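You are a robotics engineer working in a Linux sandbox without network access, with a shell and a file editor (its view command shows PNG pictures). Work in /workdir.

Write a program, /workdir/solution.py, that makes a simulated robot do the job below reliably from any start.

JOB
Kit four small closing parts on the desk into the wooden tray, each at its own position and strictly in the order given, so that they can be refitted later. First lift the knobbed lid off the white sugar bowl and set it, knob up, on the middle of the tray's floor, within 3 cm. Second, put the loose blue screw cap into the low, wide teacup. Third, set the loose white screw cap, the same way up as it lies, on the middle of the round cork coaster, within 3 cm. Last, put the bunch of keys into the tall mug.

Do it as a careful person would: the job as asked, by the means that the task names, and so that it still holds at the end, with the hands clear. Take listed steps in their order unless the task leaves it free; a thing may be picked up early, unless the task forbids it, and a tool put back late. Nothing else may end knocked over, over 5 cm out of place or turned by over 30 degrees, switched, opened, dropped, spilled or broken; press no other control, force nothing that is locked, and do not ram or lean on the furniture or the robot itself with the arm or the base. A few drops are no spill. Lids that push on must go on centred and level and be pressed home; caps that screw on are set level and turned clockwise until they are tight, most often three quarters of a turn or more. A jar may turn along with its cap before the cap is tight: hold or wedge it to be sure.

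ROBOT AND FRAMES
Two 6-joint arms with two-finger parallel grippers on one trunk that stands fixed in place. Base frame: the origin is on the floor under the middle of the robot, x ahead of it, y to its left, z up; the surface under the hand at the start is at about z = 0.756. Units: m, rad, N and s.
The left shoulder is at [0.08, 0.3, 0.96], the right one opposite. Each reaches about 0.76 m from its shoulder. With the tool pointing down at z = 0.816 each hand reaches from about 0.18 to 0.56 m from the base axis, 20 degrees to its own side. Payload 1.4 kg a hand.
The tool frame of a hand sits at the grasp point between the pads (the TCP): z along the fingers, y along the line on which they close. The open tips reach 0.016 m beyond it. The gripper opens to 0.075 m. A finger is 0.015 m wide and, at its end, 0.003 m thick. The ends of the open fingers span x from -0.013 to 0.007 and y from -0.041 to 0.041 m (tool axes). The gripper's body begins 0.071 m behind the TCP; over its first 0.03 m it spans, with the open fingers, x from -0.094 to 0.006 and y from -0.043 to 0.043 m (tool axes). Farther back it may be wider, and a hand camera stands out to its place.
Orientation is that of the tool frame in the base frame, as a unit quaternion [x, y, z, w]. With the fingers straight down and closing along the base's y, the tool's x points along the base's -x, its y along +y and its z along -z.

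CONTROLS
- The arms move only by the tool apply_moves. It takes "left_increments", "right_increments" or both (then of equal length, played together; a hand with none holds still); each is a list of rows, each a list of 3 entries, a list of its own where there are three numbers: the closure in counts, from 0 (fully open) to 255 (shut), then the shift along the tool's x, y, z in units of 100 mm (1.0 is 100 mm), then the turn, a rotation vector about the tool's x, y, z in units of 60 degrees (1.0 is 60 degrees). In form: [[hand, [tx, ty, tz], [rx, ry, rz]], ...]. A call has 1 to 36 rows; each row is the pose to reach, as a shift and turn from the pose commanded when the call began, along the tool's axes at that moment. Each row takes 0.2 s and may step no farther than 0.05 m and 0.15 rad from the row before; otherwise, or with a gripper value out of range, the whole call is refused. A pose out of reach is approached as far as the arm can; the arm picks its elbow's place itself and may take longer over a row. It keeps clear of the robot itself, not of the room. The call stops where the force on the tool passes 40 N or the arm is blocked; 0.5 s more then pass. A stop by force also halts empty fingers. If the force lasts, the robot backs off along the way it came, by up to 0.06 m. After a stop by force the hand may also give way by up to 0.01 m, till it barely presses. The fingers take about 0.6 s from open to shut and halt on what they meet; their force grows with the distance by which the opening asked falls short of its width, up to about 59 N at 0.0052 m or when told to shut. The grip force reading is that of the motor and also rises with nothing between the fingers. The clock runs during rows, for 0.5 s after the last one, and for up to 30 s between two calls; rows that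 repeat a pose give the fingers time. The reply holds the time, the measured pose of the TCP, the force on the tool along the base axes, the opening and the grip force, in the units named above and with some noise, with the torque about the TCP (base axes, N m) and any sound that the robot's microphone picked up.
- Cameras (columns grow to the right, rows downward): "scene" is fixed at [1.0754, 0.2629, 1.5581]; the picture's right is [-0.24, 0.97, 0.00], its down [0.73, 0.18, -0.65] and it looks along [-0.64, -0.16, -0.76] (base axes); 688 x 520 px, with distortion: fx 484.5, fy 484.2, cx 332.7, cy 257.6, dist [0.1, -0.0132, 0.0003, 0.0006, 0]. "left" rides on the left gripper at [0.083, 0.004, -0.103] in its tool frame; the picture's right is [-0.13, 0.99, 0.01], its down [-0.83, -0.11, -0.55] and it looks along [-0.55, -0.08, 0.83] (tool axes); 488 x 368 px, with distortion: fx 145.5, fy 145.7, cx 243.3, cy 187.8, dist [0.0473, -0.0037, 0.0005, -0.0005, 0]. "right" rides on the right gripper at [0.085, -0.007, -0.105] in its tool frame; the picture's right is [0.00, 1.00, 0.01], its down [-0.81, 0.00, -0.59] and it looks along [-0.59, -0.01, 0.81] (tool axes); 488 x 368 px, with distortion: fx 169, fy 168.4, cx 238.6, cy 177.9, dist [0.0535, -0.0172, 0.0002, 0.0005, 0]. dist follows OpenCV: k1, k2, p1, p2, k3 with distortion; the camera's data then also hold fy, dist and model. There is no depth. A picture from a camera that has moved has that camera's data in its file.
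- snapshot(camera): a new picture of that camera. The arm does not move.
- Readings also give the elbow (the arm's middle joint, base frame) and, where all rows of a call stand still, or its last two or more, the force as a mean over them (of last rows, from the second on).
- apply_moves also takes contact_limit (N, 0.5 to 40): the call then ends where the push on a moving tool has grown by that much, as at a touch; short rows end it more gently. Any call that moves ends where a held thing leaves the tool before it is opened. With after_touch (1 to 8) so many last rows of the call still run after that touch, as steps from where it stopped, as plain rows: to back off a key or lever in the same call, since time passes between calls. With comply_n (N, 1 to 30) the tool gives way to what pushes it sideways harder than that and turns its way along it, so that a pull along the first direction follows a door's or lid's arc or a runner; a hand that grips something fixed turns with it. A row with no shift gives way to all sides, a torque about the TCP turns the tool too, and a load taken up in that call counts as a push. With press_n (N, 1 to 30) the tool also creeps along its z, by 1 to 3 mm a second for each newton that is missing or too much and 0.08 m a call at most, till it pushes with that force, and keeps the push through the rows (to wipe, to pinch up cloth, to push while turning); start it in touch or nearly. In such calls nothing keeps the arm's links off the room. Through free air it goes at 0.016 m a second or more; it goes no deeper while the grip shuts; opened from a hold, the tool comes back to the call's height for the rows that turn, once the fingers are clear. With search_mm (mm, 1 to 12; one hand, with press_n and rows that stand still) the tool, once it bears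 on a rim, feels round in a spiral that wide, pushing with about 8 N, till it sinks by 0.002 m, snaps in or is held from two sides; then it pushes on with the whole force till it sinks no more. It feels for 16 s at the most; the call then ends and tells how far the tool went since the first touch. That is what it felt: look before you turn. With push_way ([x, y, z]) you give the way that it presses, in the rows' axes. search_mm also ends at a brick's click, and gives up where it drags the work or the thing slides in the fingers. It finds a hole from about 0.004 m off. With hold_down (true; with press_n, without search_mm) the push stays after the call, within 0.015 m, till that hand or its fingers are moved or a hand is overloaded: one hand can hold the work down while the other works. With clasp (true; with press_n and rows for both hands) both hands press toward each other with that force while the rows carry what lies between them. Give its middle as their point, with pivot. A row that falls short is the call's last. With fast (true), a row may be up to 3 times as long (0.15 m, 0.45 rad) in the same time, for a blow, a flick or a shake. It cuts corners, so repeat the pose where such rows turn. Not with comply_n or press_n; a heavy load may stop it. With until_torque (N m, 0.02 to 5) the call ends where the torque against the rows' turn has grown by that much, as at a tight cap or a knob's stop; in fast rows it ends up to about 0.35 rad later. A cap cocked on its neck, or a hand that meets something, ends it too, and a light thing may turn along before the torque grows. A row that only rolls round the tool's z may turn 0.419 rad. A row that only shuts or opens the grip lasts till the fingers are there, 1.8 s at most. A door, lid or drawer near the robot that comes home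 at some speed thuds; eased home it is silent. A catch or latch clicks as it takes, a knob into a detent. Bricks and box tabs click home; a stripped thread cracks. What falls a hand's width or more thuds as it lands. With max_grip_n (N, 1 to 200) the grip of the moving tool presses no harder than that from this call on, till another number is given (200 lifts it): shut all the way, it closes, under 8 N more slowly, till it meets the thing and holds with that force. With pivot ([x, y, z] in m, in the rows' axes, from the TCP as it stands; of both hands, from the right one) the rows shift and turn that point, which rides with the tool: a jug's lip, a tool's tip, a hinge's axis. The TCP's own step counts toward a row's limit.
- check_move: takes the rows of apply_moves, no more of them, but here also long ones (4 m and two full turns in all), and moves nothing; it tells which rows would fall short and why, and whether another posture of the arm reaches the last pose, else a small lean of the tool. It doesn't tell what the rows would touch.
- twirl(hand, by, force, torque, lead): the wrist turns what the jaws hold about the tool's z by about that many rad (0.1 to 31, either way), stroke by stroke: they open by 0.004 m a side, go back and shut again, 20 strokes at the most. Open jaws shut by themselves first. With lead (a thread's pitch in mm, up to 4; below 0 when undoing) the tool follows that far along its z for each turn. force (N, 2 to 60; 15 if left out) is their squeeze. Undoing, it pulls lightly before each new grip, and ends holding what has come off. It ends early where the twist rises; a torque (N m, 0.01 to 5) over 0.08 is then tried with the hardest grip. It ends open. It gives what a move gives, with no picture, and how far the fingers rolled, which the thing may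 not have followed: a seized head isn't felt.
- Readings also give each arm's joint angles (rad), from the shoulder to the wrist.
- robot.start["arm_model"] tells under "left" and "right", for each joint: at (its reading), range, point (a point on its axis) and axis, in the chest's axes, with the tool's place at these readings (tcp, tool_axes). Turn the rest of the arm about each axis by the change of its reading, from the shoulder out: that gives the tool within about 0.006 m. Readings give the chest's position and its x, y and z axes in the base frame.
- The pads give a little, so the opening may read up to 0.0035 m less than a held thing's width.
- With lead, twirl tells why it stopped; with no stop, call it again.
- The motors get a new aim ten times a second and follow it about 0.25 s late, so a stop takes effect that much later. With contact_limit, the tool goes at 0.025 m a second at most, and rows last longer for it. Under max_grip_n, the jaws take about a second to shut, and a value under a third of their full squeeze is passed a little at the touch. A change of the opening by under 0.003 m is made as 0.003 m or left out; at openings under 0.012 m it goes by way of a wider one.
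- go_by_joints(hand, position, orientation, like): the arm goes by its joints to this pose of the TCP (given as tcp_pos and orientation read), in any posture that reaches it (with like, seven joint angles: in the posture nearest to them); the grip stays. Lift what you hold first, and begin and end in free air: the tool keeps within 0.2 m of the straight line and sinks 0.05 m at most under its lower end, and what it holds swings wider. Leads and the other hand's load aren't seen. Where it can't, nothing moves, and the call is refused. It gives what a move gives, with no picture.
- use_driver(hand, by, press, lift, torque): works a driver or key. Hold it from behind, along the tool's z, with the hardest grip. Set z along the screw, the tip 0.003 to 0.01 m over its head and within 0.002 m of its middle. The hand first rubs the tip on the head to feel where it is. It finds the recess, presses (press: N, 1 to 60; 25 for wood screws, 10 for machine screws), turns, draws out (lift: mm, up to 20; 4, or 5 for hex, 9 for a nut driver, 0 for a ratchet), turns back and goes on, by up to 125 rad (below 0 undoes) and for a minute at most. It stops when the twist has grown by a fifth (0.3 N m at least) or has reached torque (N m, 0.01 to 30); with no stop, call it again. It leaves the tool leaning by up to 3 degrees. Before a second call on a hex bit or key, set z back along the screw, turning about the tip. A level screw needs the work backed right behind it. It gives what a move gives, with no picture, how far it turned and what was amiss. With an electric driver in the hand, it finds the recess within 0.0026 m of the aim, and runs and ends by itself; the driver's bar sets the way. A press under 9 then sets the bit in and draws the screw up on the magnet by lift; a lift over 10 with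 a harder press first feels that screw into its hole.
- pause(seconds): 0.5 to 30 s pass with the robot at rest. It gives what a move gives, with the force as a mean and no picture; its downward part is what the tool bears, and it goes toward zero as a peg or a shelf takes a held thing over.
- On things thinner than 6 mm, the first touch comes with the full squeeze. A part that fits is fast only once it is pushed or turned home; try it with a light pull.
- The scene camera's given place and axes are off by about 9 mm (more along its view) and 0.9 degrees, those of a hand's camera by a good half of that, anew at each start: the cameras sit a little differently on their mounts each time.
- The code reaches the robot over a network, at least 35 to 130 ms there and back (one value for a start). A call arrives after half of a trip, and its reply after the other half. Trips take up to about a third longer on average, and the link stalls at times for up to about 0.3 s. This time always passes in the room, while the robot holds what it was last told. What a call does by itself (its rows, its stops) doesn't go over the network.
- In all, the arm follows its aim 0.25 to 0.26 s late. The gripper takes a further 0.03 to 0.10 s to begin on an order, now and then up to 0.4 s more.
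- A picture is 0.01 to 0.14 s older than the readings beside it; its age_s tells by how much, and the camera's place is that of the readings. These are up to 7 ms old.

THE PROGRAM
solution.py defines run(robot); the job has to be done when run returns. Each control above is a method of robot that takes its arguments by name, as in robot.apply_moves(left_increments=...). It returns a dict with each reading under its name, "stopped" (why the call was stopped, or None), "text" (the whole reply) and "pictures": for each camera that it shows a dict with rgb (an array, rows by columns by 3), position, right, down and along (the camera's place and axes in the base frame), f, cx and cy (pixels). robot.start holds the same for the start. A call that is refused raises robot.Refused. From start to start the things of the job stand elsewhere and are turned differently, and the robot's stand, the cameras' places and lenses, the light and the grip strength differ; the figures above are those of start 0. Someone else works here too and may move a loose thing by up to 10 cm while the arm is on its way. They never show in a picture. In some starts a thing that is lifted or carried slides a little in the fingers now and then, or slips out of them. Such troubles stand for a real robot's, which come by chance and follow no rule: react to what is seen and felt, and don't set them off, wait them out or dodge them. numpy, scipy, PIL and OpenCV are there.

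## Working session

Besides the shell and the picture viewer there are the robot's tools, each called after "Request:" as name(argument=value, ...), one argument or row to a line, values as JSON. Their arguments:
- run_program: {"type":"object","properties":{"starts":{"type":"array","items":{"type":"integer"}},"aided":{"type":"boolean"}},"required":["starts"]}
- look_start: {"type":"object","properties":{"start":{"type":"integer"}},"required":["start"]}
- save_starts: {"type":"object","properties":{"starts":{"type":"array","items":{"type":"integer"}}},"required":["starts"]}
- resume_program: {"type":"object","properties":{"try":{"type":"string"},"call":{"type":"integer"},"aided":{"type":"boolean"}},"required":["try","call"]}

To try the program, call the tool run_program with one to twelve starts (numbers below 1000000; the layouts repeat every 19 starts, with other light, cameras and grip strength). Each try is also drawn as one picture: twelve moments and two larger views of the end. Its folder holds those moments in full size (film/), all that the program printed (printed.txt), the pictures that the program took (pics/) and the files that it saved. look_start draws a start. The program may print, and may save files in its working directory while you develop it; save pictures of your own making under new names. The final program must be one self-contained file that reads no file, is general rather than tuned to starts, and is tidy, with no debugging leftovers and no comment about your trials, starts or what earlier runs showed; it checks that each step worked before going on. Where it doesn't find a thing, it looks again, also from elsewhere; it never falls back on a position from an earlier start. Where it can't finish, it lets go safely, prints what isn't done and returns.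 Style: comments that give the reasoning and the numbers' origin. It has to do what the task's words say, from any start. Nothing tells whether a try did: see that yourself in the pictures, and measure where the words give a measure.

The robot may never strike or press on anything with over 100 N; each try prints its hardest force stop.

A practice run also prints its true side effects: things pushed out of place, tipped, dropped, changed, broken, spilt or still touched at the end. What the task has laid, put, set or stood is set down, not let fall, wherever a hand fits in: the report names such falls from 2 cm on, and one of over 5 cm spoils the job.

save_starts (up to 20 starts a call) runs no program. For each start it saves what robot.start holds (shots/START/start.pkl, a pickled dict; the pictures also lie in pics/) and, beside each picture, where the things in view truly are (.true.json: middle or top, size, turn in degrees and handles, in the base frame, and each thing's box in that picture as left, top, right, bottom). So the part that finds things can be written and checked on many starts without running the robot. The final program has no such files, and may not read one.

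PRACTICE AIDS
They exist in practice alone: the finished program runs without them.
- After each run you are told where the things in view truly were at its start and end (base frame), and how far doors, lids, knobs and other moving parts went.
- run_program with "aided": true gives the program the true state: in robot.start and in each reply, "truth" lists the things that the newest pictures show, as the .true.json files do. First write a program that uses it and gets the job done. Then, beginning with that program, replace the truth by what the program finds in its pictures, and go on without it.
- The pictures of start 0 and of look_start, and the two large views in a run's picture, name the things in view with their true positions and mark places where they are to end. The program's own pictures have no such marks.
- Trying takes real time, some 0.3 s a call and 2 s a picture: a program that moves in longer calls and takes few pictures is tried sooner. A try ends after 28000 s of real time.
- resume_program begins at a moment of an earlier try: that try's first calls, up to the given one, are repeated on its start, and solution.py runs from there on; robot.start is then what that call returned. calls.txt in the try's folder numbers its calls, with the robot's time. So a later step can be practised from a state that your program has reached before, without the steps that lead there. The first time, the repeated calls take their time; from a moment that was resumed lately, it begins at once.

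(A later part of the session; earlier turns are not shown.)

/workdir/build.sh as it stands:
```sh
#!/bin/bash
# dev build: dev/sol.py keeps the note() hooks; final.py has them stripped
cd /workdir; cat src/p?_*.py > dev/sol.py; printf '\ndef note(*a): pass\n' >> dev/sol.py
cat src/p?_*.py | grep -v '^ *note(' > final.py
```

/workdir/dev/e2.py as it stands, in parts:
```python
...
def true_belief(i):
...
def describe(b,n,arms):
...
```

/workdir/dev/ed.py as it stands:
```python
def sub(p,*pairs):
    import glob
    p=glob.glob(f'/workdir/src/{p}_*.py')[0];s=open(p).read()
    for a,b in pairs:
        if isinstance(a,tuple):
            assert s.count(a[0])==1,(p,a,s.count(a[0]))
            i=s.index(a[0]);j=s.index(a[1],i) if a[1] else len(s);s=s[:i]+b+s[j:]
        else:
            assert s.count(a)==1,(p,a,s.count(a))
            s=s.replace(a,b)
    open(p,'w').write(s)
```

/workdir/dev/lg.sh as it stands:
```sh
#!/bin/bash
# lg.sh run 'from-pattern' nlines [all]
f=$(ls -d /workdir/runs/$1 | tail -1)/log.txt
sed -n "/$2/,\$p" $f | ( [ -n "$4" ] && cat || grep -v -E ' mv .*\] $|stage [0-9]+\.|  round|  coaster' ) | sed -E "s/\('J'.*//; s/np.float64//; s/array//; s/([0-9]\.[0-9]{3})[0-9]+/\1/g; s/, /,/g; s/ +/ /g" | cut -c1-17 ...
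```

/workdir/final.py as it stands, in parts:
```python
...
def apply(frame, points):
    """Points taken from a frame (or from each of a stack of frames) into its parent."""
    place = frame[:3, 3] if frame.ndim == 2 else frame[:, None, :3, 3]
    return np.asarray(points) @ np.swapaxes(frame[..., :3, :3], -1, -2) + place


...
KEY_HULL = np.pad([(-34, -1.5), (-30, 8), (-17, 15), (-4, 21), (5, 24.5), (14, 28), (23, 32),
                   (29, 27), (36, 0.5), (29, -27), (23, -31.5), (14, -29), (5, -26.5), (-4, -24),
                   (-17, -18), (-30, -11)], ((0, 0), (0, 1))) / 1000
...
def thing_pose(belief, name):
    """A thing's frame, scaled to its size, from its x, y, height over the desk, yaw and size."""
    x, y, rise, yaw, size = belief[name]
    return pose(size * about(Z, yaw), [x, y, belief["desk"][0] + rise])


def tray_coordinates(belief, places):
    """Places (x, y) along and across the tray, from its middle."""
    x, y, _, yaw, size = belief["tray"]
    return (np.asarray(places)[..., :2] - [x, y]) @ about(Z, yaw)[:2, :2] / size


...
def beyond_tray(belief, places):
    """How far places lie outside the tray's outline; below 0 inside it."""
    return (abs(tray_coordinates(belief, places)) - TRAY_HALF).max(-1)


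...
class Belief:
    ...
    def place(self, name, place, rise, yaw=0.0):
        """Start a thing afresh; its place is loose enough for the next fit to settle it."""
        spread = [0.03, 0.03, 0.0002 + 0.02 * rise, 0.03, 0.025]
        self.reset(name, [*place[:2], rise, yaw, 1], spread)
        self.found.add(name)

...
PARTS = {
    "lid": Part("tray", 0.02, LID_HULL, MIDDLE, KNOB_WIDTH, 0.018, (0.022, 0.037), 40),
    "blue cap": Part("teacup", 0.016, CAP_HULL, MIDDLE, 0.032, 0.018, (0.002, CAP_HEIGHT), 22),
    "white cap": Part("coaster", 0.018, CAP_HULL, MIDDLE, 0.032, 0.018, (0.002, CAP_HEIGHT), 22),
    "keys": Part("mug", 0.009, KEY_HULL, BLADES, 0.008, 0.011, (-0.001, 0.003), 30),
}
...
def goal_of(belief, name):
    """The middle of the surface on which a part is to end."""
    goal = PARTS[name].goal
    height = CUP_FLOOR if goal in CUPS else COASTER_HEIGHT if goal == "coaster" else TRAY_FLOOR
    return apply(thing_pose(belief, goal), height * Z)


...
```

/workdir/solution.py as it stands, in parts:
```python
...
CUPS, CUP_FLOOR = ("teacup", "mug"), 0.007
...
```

View /workdir/v/a.png

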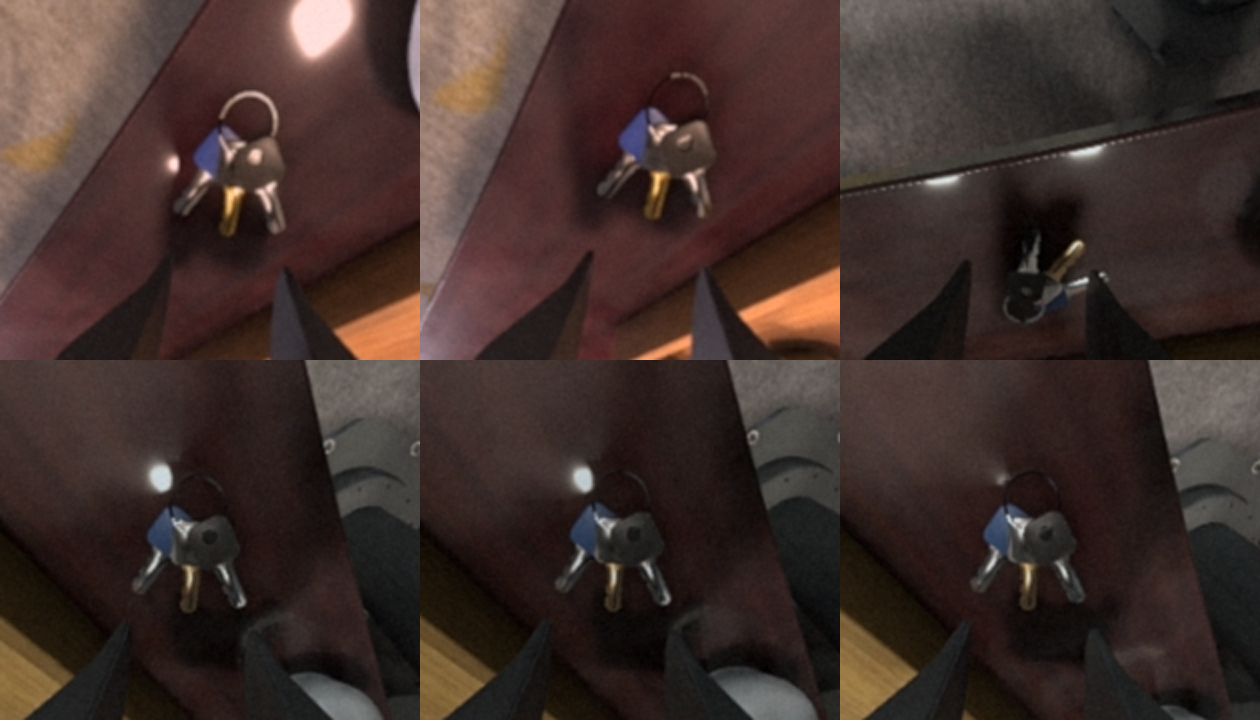

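```bash
cd /workdir/dev && python3 - <<'E'
from ed import sub
sub('p4',
(('def has_colour(name, rgb):','def rim_candidates'),'''def blueness(rgb):
    """About 0.35 for the blue cap (down to 0.1 in a glare), -0.05 for china and -0.5 for wood."""
    red, _, blue = np.moveaxis(rgb.astype(float), -1, 0)
    return (blue - red) / (blue + red + 20)


def has_colour(name, rgb):
    """Whether a colour suits the inside of that thing's rim, under any cast of the light."""
    red, green, tint = rgb[..., 0], rgb[..., 1], blueness(rgb)
    if name == "blue cap":
        return (tint > 0.13) & (green > 1.15 * red)
    least = -0.35 if name in CUPS else -0.2   # a cup's inside mirrors the wood
    return (tint > least) & (tint < 0.13) & (green > 0.72 * red) & (green > 45)


'''),
('''"""Whether a part shows through a cup's mouth: the blue cap by its colour, the keys as thin
    streaks that are darker against the china than its own shading ever gets."""''',
'''"""Whether a part shows through a cup's mouth: the cap as 7 x 7 mm that are bluer than the
    china, the keys as thin streaks that are darker against it than its own shading ever gets."""'''),
('''    if name == "blue cap":
        return (shown & has_colour(name, rgb)).sum() > 50
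''','''    if not shown.any():
        return False
    if name == "blue cap":
        tint = blueness(rgb[shown])
        return (tint > max(np.median(tint) + 0.13, 0.07)).sum() > 50
'''))
E
cd .. && ./build.sh && printf "import sys\nsys.path.insert(0,'/workdir/dev')\nfrom hooks import run\n" > solution.py; touch dev/SNAP
```

```text
(no output)
```

Request:
run_program(
  starts=[101,105],
  aided=true,
)

```text
start 101: the program ran to its end; ended at 267 s after 209 calls; force stops 0; side effects: none; picture: runs/018_start101/film.png
truly, at the start (base frame, m): sugar bowl lid middle [0.368, -0.048, 0.84], turned 104.0 degrees; wooden tray middle [0.607, 0.042, 0.795], turned -49.0 degrees; bottle cap middle [0.539, -0.205, 0.771], turned -144.0 degrees; teacup middle [0.676, -0.085, 0.804], turned -139.0 degrees; bottle cap middle [0.31, 0.065, 0.771], turned -134.0 degrees; coaster middle [0.462, 0.101, 0.776], turned -139.0 degrees; bunch of keys middle [0.48, -0.158, 0.767], turned 171.0 degrees; mug middle [0.561, 0.174, 0.821], turned -139.0 degrees; teaspoon middle [0.424, 0.326, 0.771], turned -134.0 degrees; blue cleaning cloth middle [0.327, 0.414, 0.775], its own corners [[0.339, 0.511, 0.767], [0.33, 0.507, 0.773], [0.311, 0.513, 0.774], [0.341, 0.508, 0.782]], 29% lying open; sugar bowl middle [0.368, -0.048, 0.797], turned -139.0 degrees; kettle middle [0.532, 0.552, 0.878], turned 131.0 degrees; kettle lid middle [0.55, 0.531, 0.979], turned to -0.0 degrees (shut 0.0, open 82.0); desk left drawer middle [0.205, 0.352, 0.662], slid to 0.0 (shut 0.0, open 0.35); kettle base middle [0.553, 0.529, 0.776], turned 131.0 degrees; sponge middle [0.17, 0.505, 0.78]
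truly, at the end (base frame, m): sugar bowl lid middle [0.608, 0.042, 0.791], turned 150.0 degrees; wooden tray middle [0.607, 0.042, 0.795], turned -49.0 degrees; bottle cap middle [0.686, -0.072, 0.787], turned -157.0 degrees; teacup middle [0.675, -0.085, 0.804], turned -139.0 degrees; bottle cap middle [0.462, 0.103, 0.786], turned -133.0 degrees; coaster middle [0.462, 0.101, 0.776], turned -139.0 degrees; bunch of keys middle [0.569, 0.189, 0.804], turned 31.0 degrees; mug middle [0.561, 0.174, 0.821], turned -139.0 degrees; blue cleaning cloth middle [0.327, 0.414, 0.775], its own corners [[0.339, 0.511, 0.767], [0.33, 0.507, 0.773], [0.311, 0.513, 0.774], [0.341, 0.508, 0.782]], 29% lying open; teaspoon middle [0.424, 0.326, 0.771], turned -134.0 degrees; sponge middle [0.17, 0.505, 0.78]; sugar bowl middle [0.366, -0.047, 0.797], turned -141.0 degrees; kettle lid middle [0.55, 0.531, 0.979], turned to -0.0 degrees (shut 0.0, open 82.0); desk left drawer middle [0.205, 0.352, 0.662], slid to 0.0 (shut 0.0, open 0.35); spray bottle trigger middle [0.157, 0.657, 0.989], turned to -0.0 degrees (shut 0.0, open 20.0); kettle middle [0.532, 0.552, 0.878], turned 131.0 degrees
truly, parts that move: kettle lid turns from 0 (shut) to 82 (open) degrees: -0 at the start, -0 to -0 on the way, -0 at the end; desk left drawer slides from 0 (shut) to 350 (open) mm: 0 at the start, 0 to 0 on the way, 0 at the end; spray bottle trigger turns from 0 (shut) to 20 (open) degrees: -0 at the start, -0 to -0 on the way, -0 at the end
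All four parts are kitted.

start 105: the program ran to its end; ended at 209 s after 175 calls; force stops 0; side effects: none; picture: runs/018_start105/film.png
truly, at the start (base frame, m): sugar bowl lid middle [0.388, 0.005, 0.828], turned 71.0 degrees; wooden tray middle [0.607, 0.109, 0.783], turned -43.0 degrees; bottle cap middle [0.572, -0.147, 0.759], turned -133.0 degrees; teacup middle [0.688, -0.009, 0.792], turned -133.0 degrees; bottle cap middle [0.285, 0.092, 0.759], turned -134.0 degrees; coaster middle [0.456, 0.152, 0.764], turned -133.0 degrees; bunch of keys middle [0.455, -0.083, 0.755], turned -7.0 degrees; mug middle [0.546, 0.235, 0.809], turned -133.0 degrees; teaspoon middle [0.35, 0.327, 0.759], turned -156.0 degrees; blue cleaning cloth middle [0.288, 0.449, 0.763], its own corners [[0.29, 0.546, 0.755], [0.281, 0.542, 0.761], [0.262, 0.546, 0.762], [0.292, 0.544, 0.77]], 29% lying open; sugar bowl middle [0.388, 0.005, 0.785], turned -152.0 degrees; kettle lid middle [0.498, 0.589, 0.967], turned to -0.0 degrees (shut 0.0, open 82.0); kettle middle [0.478, 0.608, 0.866], turned 137.0 degrees; kettle base middle [0.501, 0.587, 0.764], turned 137.0 degrees; sponge middle [0.197, 0.538, 0.768]; kettle base cord middle [0.627, 0.663, 0.778]
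truly, at the end (base frame, m): sugar bowl lid middle [0.608, 0.109, 0.779], turned 116.0 degrees; wooden tray middle [0.607, 0.109, 0.783], turned -43.0 degrees; bottle cap middle [0.701, 0.002, 0.775], turned -109.0 degrees; teacup middle [0.688, -0.009, 0.792], turned -133.0 degrees; bottle cap middle [0.454, 0.155, 0.774], turned -129.0 degrees; coaster middle [0.456, 0.152, 0.764], turned -133.0 degrees; bunch of keys middle [0.553, 0.247, 0.791], turned 47.0 degrees; mug middle [0.546, 0.235, 0.809], turned -133.0 degrees; teaspoon middle [0.35, 0.327, 0.759], turned -156.0 degrees; blue cleaning cloth middle [0.288, 0.449, 0.763], its own corners [[0.29, 0.546, 0.755], [0.281, 0.542, 0.761], [0.262, 0.546, 0.762], [0.292, 0.544, 0.77]], 29% lying open; sponge middle [0.197, 0.538, 0.768]; kettle lid middle [0.498, 0.589, 0.967], turned to -0.0 degrees (shut 0.0, open 82.0); sugar bowl middle [0.388, 0.006, 0.785], turned -153.0 degrees; desk left drawer middle [0.173, 0.374, 0.65], slid to 0.0 (shut 0.0, open 0.35); kettle middle [0.478, 0.608, 0.866], turned 137.0 degrees; spray bottle trigger middle [0.104, 0.691, 0.977], turned to -0.0 degrees (shut 0.0, open 20.0)
truly, parts that move: kettle lid turns from 0 (shut) to 82 (open) degrees: -0 at the start, -0 to -0 on the way, -0 at the end; spray bottle trigger turns from 0 (shut) to 20 (open) degrees: -0 at the start, -0 to -0 on the way, -0 at the end; desk left drawer slides from 0 (shut) to 350 (open) mm: 0 at the start, 0 to 0 on the way, 0 at the end
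All four parts are kitted.
```

```bash
cd /workdir; rm dev/SNAP; sed -n '116,144p' runs/017_start105/calls.txt | awk '{printf "%s:%s%s ",$1,$2,substr($4,1,1)}'; echo; sed -n '156,200p' runs/017_start101/calls.txt | awk '{printf "%s:%s%s ",$1,$2,substr($4,1,1)}'; echo; dev/lg.sh 018_start105 'GRIP keys' 34 all | grep -v VIEW | cut -c1-130
```

```text
116:147.0s 117:155.6a 118:155.7s 119:155.8s 120:157.8a 121:158.5a 122:159.3a 123:160.1a 124:160.9a 125:161.8a 126:162.5a 127:163.3a 128:164.1a 129:164.8a 130:165.6a 131:166.3a 132:167.1a 133:168.8a 134:170.0a 135:172.0a 136:176.1a 137:176.2s 138:182.8a 139:182.9s 140:183.0s 141:184.9a 142:185.7a 143:186.5a 144:187.2a 
156:223.1a 157:223.2s 158:223.4s 159:224.8a 160:225.6a 161:226.4a 162:227.2a 163:228.1a 164:228.9a 165:229.7a 166:230.5a 167:231.4a 168:232.3a 169:233.1a 170:233.9a 171:235.9a 172:238.5a 173:239.7a 174:241.7a 175:246.2a 176:246.3s 177:257.2a 178:257.4s 179:257.5s 180:259.5a 181:260.3a 182:261.1a 183:262.0a 184:262.8a 185:263.6a 186:264.4a 187:265.4a 188:267.4a 189:268.6a 190:270.7a 191:275.1a 192:275.2s 193:283.7a 194:283.9s 195:284.0s 196:285.7a 197:286.5a 198:287.4a 199:288.2a 200:289.0a 
 174 GRIP keys ('right',1.63,0,'lean 10 head -4 at [476.7,-82.1,770.0]',19.0) 
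 180 mv r 15 t158.1 at [475.3,-88.7,817.2] lag [-9.7,-0.9,-1.9,2.1,3.4,-5.4] gap 0.049 F [-3.4,-1.8,-0.4] 
 181 keys 0.665 [([ 0.454 ,-0.080]),(6.143)]
 183 mv r 1 t160.1 at [477.5,-88.3,819.3] lag [-3.2,2.4,0.4,-0.3,1.9,-2.1] gap 0.025 F [-3.3,-1.5,0.7] 
 183 mv r 1 t160.8 at [477.1,-86.8,820.0] lag [-4.4,2.6,-0.9,-0.1,2.4,-4.9] gap 0.018 F [-6.0,-2.9,0.4] 
 184 mv r 1 t161.6 at [477.1,-86.6,818.3] lag [-5.7,0.8,-2.3,0.0,2.6,-6.0] gap 0.018 F [-2.7,-1.8,1.3] 
 184 stage 49.9 [0.1,0.2,-1.1]
 184 mv r 1 t162.4 at [479.9,-85.0,810.7] lag [-11.2,9.2,-2.9,-2.8,1.0,-8.3] gap 0.018 F [-2.2,-1.5,1.4] 
 185 mv r 1 t163.1 at [475.0,-86.9,803.0] lag [-2.7,2.7,-5.4,-0.5,1.6,-4.0] gap 0.018 F [-4.8,-2.8,0.9] 
 185 stage 40.0 [2.2,0.5,4.3]
 185 mv r 1 t163.9 at [478.8,-84.9,792.1] lag [-3.6,11.0,-2.9,-2.1,0.1,-6.8] gap 0.018 F [2.5,-0.2,1.4] 
 186 mv r 1 t164.7 at [475.2,-87.1,786.6] lag [-1.4,9.1,2.0,-0.1,0.8,-4.1] gap 0.018 F [-9.5,-4.8,1.5] 
 187 mv r 1 t165.5 at [477.1,-86.4,789.1] lag [-4.9,7.5,2.5,0.1,0.9,-3.8] gap 0.018 F [-5.6,-3.0,0.5] 
 187 stage 22.0 [0.1,0.0,0.2]
 187 mv r 1 t166.2 at [479.0,-85.8,780.8] lag [-4.8,11.5,4.4,-1.8,0.3,-6.5] gap 0.018 F [-5.1,-1.6,2.2] 
 188 mv r 1 t167.0 at [476.5,-85.8,775.7] lag [-4.1,5.4,-0.8,-1.1,-0.3,-3.9] gap 0.018 F [0.3,-0.2,0.3] 
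 188 stage 11.0 [0.7,-0.6,2.6]
 188 mv r 1 t167.8 at [478.3,-85.7,773.9] lag [-7.1,7.8,-2.4,-2.2,-1.0,-5.5] gap 0.018 F [-1.2,-0.7,1.0] 
 188 stage 5.0 [-1.1,-0.7,-1.6]
 189 mv r 1 t168.5 at [478.1,-85.8,769.4] lag [-11.9,14.2,-4.2,-3.0,-1.5,-7.6] gap 0.018 F [0.1,0.4,1.7] 
 189 mv r 1 t169.3 at [477.1,-85.1,768.1] lag [-13.0,16.4,-5.6,-2.9,-2.8,-8.4] gap 0.018 F [-0.5,-0.6,1.8] 
 189 stage 0 [0.1,-1.3,-0.8]
 189 DOWN keys lean 10 head -8 at [476.5,-81.4,770.7] desk [753.9]
 192 mv r 4 t171.1 at [477.4,-86.7,768.1] lag [-9.7,10.3,-1.2,-3.2,-1.2,-8.4] gap 0.007 F [-4.2,-1.1,1.9] 
 194 mv r 7 t173.1 at [473.9,-88.8,806.6] lag [10.9,-18.8,-0.9,3.5,2.1,9.5] gap 0.007 F [-0.7,0.1,-3.6] 
 195 RELEASE keys (1.14,'lean 80 head 66 at [549.1,242.5,871.9]',61.2)
 200 mv r 22 t178.6 at [557.1,238.1,933.3] lag [2.2,-5.4,7.3,-2.3,4.0,-7.7] gap 0.007 F [-2.7,-1.7,1.4] 
 203 RELEASE keys (0.91,'lean 80 head 66 at [549.0,242.3,871.7]',61.2)
 204 mv r 1 t180.2 at [557.3,237.9,933.3] lag [5.6,-5.3,3.0,-2.1,3.6,0.0] gap 0.007 F [-0.8,-0.8,0.1] 
 205 mv r 1 t181.0 at [556.2,239.4,933.2] lag [8.5,-9.3,4.4,-3.1,5.6,0.1] gap 0.007 F [-8.5,-8.6,0.7] 
```

```bash
cd /workdir; cat > solution.py <<'E'
import sys
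sys.path.insert(0,'/workdir/dev')
import numpy as np,cv2
from sol import *
def run(robot):
    def show(t,r): print(t,r['right_tcp_pos'],r['right_finger_gap'],r['right_contact_force'],[x.get('middle') for x in r.get('truth',[]) if 'keys' in str(x.get('name',x))][:1])
    show('start',robot.start)
    a=robot.snapshot(camera='right')['pictures']['right']['rgb']
    r=robot.apply_moves(right_increments=[[255,[0,0,0],[0,0,0]]]*4,max_grip_n=30);show('shut',r)
    b=robot.snapshot(camera='right')['pictures']['right']['rgb']
    for k in range(3):
        r=robot.apply_moves(right_increments=[[190,[0,0,0],[0,0,0]]]*3)
        r=robot.apply_moves(right_increments=[[190,[0,0,.02],[0,0,0]]]*1);show('down',r)
        r=robot.apply_moves(right_increments=[[255,[0,0,0],[0,0,0]]]*4,max_grip_n=30);show('shut',r)
    c=robot.snapshot(camera='right')['pictures']['right']['rgb']
    cv2.imwrite('z.png',np.hstack([cv2.resize(np.asarray(x,np.uint8)[70:210,175:315,::-1],None,fx=3,fy=3,interpolation=cv2.INTER_CUBIC) for x in(a,b,c)]))
E
```

```text
(no output)
```

Request:
resume_program(
  try="runs/017_start105",
  call=132,
)

```text
start 105: the program ran to its end; ended at 182 s after 13 calls; force stops 0; side effects: the hand isn't clear of keys; picture: runs/019_start105/film.png
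truly, at the start (base frame, m): sugar bowl lid middle [0.388, 0.005, 0.828], turned 71.0 degrees; wooden tray middle [0.607, 0.109, 0.783], turned -43.0 degrees; bottle cap middle [0.572, -0.147, 0.759], turned -133.0 degrees; teacup middle [0.688, -0.009, 0.792], turned -133.0 degrees; bottle cap middle [0.285, 0.092, 0.759], turned -134.0 degrees; coaster middle [0.456, 0.152, 0.764], turned -133.0 degrees; bunch of keys middle [0.455, -0.083, 0.755], turned -7.0 degrees; mug middle [0.546, 0.235, 0.809], turned -133.0 degrees; teaspoon middle [0.35, 0.327, 0.759], turned -156.0 degrees; blue cleaning cloth middle [0.288, 0.449, 0.763], its own corners [[0.29, 0.546, 0.755], [0.281, 0.542, 0.761], [0.262, 0.546, 0.762], [0.292, 0.544, 0.77]], 29% lying open; sugar bowl middle [0.388, 0.005, 0.785], turned -152.0 degrees; kettle lid middle [0.498, 0.589, 0.967], turned to -0.0 degrees (shut 0.0, open 82.0); kettle middle [0.478, 0.608, 0.866], turned 137.0 degrees; kettle base middle [0.501, 0.587, 0.764], turned 137.0 degrees; sponge middle [0.197, 0.538, 0.768]; kettle base cord middle [0.627, 0.663, 0.778]
truly, at the end (base frame, m): sugar bowl lid middle [0.608, 0.109, 0.779], turned 116.0 degrees; wooden tray middle [0.607, 0.109, 0.783], turned -43.0 degrees; bottle cap middle [0.698, 0.002, 0.775], turned -108.0 degrees; teacup middle [0.688, -0.009, 0.792], turned -131.0 degrees; bottle cap middle [0.452, 0.153, 0.774], turned -128.0 degrees; coaster middle [0.456, 0.152, 0.764], turned -133.0 degrees; bunch of keys middle [0.512, -0.122, 0.755], turned -13.0 degrees; mug middle [0.546, 0.235, 0.809], turned -133.0 degrees; sugar bowl middle [0.387, 0.005, 0.785], turned -154.0 degrees; teaspoon middle [0.35, 0.327, 0.759], turned -156.0 degrees; blue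 cleaning cloth middle [0.288, 0.449, 0.763], its own corners [[0.29, 0.546, 0.755], [0.281, 0.542, 0.761], [0.262, 0.546, 0.762], [0.292, 0.544, 0.77]], 29% lying open; crumpled tissue middle [0.827, -0.062, 0.765]; sponge middle [0.197, 0.538, 0.768]; kettle lid middle [0.498, 0.589, 0.967], turned to -0.0 degrees (shut 0.0, open 82.0); kettle middle [0.478, 0.608, 0.866], turned 137.0 degrees; spray bottle trigger middle [0.104, 0.691, 0.977], turned to -0.0 degrees (shut 0.0, open 20.0)
truly, parts that move: kettle lid turns from 0 (shut) to 82 (open) degrees: -0 at the start, -0 to -0 on the way, -0 at the end; spray bottle trigger turns from 0 (shut) to 20 (open) degrees: -0 at the start, -0 to -0 on the way, -0 at the end
start [0.4784, -0.0856, 0.7686] 0.0189 [4.5, 1.8, 1.9] []
shut [0.4782, -0.0863, 0.7685] 0.0 [-2.7, -2.5, 1.9] []
down [0.4783, -0.0847, 0.7684] 0.0189 [-2.0, -0.5, 2.1] []
shut [0.4778, -0.0862, 0.7685] 0.0 [-1.2, -1.1, 1.5] []
down [0.4783, -0.0857, 0.7684] 0.0189 [2.8, 0.8, 4.0] []
shut [0.4781, -0.0866, 0.7681] 0.0 [-1.8, -0.1, 3.2] []
down [0.4794, -0.0818, 0.7683] 0.0189 [-1.2, 0.2, 4.5] []
shut [0.4787, -0.0859, 0.7682] 0.0 [-2.6, -0.2, 5.3] []
```

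Request:
resume_program(
  try="runs/017_start101",
  call=187,
)

```text
start 101: the program ran to its end; ended at 280 s after 13 calls; force stops 0; side effects: none; picture: runs/020_start101/film.png
truly, at the start (base frame, m): sugar bowl lid middle [0.368, -0.048, 0.84], turned 104.0 degrees; wooden tray middle [0.607, 0.042, 0.795], turned -49.0 degrees; bottle cap middle [0.539, -0.205, 0.771], turned -144.0 degrees; teacup middle [0.676, -0.085, 0.804], turned -139.0 degrees; bottle cap middle [0.31, 0.065, 0.771], turned -134.0 degrees; coaster middle [0.462, 0.101, 0.776], turned -139.0 degrees; bunch of keys middle [0.48, -0.158, 0.767], turned 171.0 degrees; mug middle [0.561, 0.174, 0.821], turned -139.0 degrees; teaspoon middle [0.424, 0.326, 0.771], turned -134.0 degrees; blue cleaning cloth middle [0.327, 0.414, 0.775], its own corners [[0.339, 0.511, 0.767], [0.33, 0.507, 0.773], [0.311, 0.513, 0.774], [0.341, 0.508, 0.782]], 29% lying open; sugar bowl middle [0.368, -0.048, 0.797], turned -139.0 degrees; kettle middle [0.532, 0.552, 0.878], turned 131.0 degrees; kettle lid middle [0.55, 0.531, 0.979], turned to -0.0 degrees (shut 0.0, open 82.0); desk left drawer middle [0.205, 0.352, 0.662], slid to 0.0 (shut 0.0, open 0.35); kettle base middle [0.553, 0.529, 0.776], turned 131.0 degrees; sponge middle [0.17, 0.505, 0.78]
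truly, at the end (base frame, m): sugar bowl lid middle [0.606, 0.043, 0.791], turned 149.0 degrees; wooden tray middle [0.607, 0.042, 0.795], turned -49.0 degrees; bottle cap middle [0.686, -0.074, 0.787], turned -132.0 degrees; teacup middle [0.676, -0.084, 0.804], turned -136.0 degrees; bottle cap middle [0.46, 0.101, 0.786], turned -134.0 degrees; coaster middle [0.462, 0.101, 0.776], turned -139.0 degrees; bunch of keys middle [0.502, -0.182, 0.767], turned 95.0 degrees; mug middle [0.561, 0.174, 0.821], turned -139.0 degrees; sugar bowl middle [0.365, -0.047, 0.797], turned -141.0 degrees; blue cleaning cloth middle [0.327, 0.414, 0.775], its own corners [[0.339, 0.511, 0.767], [0.33, 0.507, 0.773], [0.311, 0.513, 0.774], [0.341, 0.508, 0.782]], 29% lying open; teaspoon middle [0.424, 0.326, 0.771], turned -134.0 degrees; sponge middle [0.17, 0.505, 0.78]; crumpled tissue middle [0.808, -0.152, 0.777]; kettle lid middle [0.55, 0.531, 0.979], turned to -0.0 degrees (shut 0.0, open 82.0); spray bottle trigger middle [0.157, 0.657, 0.989], turned to -0.0 degrees (shut 0.0, open 20.0); kettle middle [0.532, 0.552, 0.878], turned 131.0 degrees
truly, parts that move: kettle lid turns from 0 (shut) to 82 (open) degrees: -0 at the start, -0 to -0 on the way, -0 at the end; desk left drawer slides from 0 (shut) to 350 (open) mm: 0 at the start, 0 to 0 on the way, 0 at the end; spray bottle trigger turns from 0 (shut) to 20 (open) degrees: -0 at the start, -0 to -0 on the way, -0 at the end
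start [0.4681, -0.1155, 0.7819] 0.0202 [0.3, 0.1, 3.4] []
shut [0.468, -0.1155, 0.7819] 0.0 [-1.1, -1.4, 2.0] []
down [0.468, -0.1153, 0.7818] 0.019 [0.9, 0.9, 3.1] []
shut [0.4679, -0.1154, 0.7818] 0.0 [-1.3, -0.6, 2.9] []
down [0.4734, -0.1145, 0.7824] 0.0188 [-1.9, -1.4, 4.6] []
shut [0.4688, -0.1152, 0.7817] 0.0 [-5.0, -2.2, 3.5] []
down [0.475, -0.1142, 0.7822] 0.0188 [-2.8, -1.8, 3.2] []
shut [0.4694, -0.1151, 0.7815] 0.0 [-2.6, -0.5, 4.2] []
```

```bash
cd /workdir; cp final.py solution.py; nproc; cd dev; cat > e10.py <<'E'
import sys
from e2 import *
rng=np.random.default_rng(int(sys.argv[1]))
for trial in range(int(sys.argv[2])):
    i=int(rng.integers(19));b,arms=true_belief(i)
    for n in list(PARTS)[:3]:
        g=goal_of(b,n)
        if PARTS[n].goal in CUPS: b.found.discard(n)
        else: b.place(n,g,g[2]-b['desk'][0])
    k0=b['keys'].copy()
    while True:
        a=rng.uniform(0,7);p=k0[:2]+rng.uniform(.04,.1)*np.r_[np.cos(a),np.sin(a)];b.place('keys',p,0,k0[3]+rng.uniform(-.5,.5))
        H=apply(thing_pose(b,'keys'),KEY_HULL);dt=beyond_tray(b,H).min();db=norm(H[:,:2]-b['bowl'][:2],axis=1).min()-.045
        if dt>.003 and db>.003 and beyond_tray(b,p)<.105: break
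    try: s=describe(b,'keys',arms)
    except TypeError: s='NONE'
    print(i,(tray_coordinates(b,p)*100).round(),'yaw',round(np.degrees(b['keys'][3]-b['tray'][3]))%360,'tray',round(dt*1000),'bowl',round(db*1000),s,flush=True)
E
export OMP_NUM_THREADS=1; (timeout 560 python3 e10.py 1 30 > /tmp/a1 &  timeout 560 python3 e10.py 2 30 > /tmp/a2; wait); cat /tmp/a1 /tmp/a2 | wc -l; cat /tmp/a1 /tmp/a2 | grep -E 'NONE|AGAIN|\[[LR] ' | cut -c1-110
```

```text
2
60
15 [ -1. -18.] yaw 332 tray 7 bowl 43 k [L 3.4 ln10 to [ 15. -23.]] R0 0.1+0.5 ln0/76 o0 f35 t76 14s
8 [ -1. -19.] yaw 345 tray 12 bowl 16 k [L 3.2 ln10 to [ 15. -23.]] R0 0.1+0.4 ln0/72 o0 f35 t72 13s
8 [  6. -19.] yaw 339 tray 18 bowl 79 k [L 3.1 ln0 to [ 15. -23.]] R0 0.1+0.4 ln0/72 o0 f35 t72 14s
18 [ -2. -19.] yaw 293 tray 5 bowl 5 k [L 3.2 ln10 to [ 15. -23.]] L0 0.2+0.4 ln0/72 o0 f35 t72 21s
8 [  0. -19.] yaw 308 tray 4 bowl 39 k [L 3.1 ln10 to [ 15. -23.]] R0 0.1+0.4 ln0/72 o0 f35 t72 14s
2 [ -2. -19.] yaw 106 tray 4 bowl 9 NONE
15 [  2. -20.] yaw 297 tray 13 bowl 58 k [L 3.1 ln0 to [ 15. -23.]] L0 0.2+0.4 ln0/72 o0 f35 t72 20s
18 [ -1. -23.] yaw 308 tray 49 bowl 12 k [L 3.2 ln10 to [ 15. -23.]] L0 0.2+0.4 ln0/72 o0 f35 t72 20s
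```

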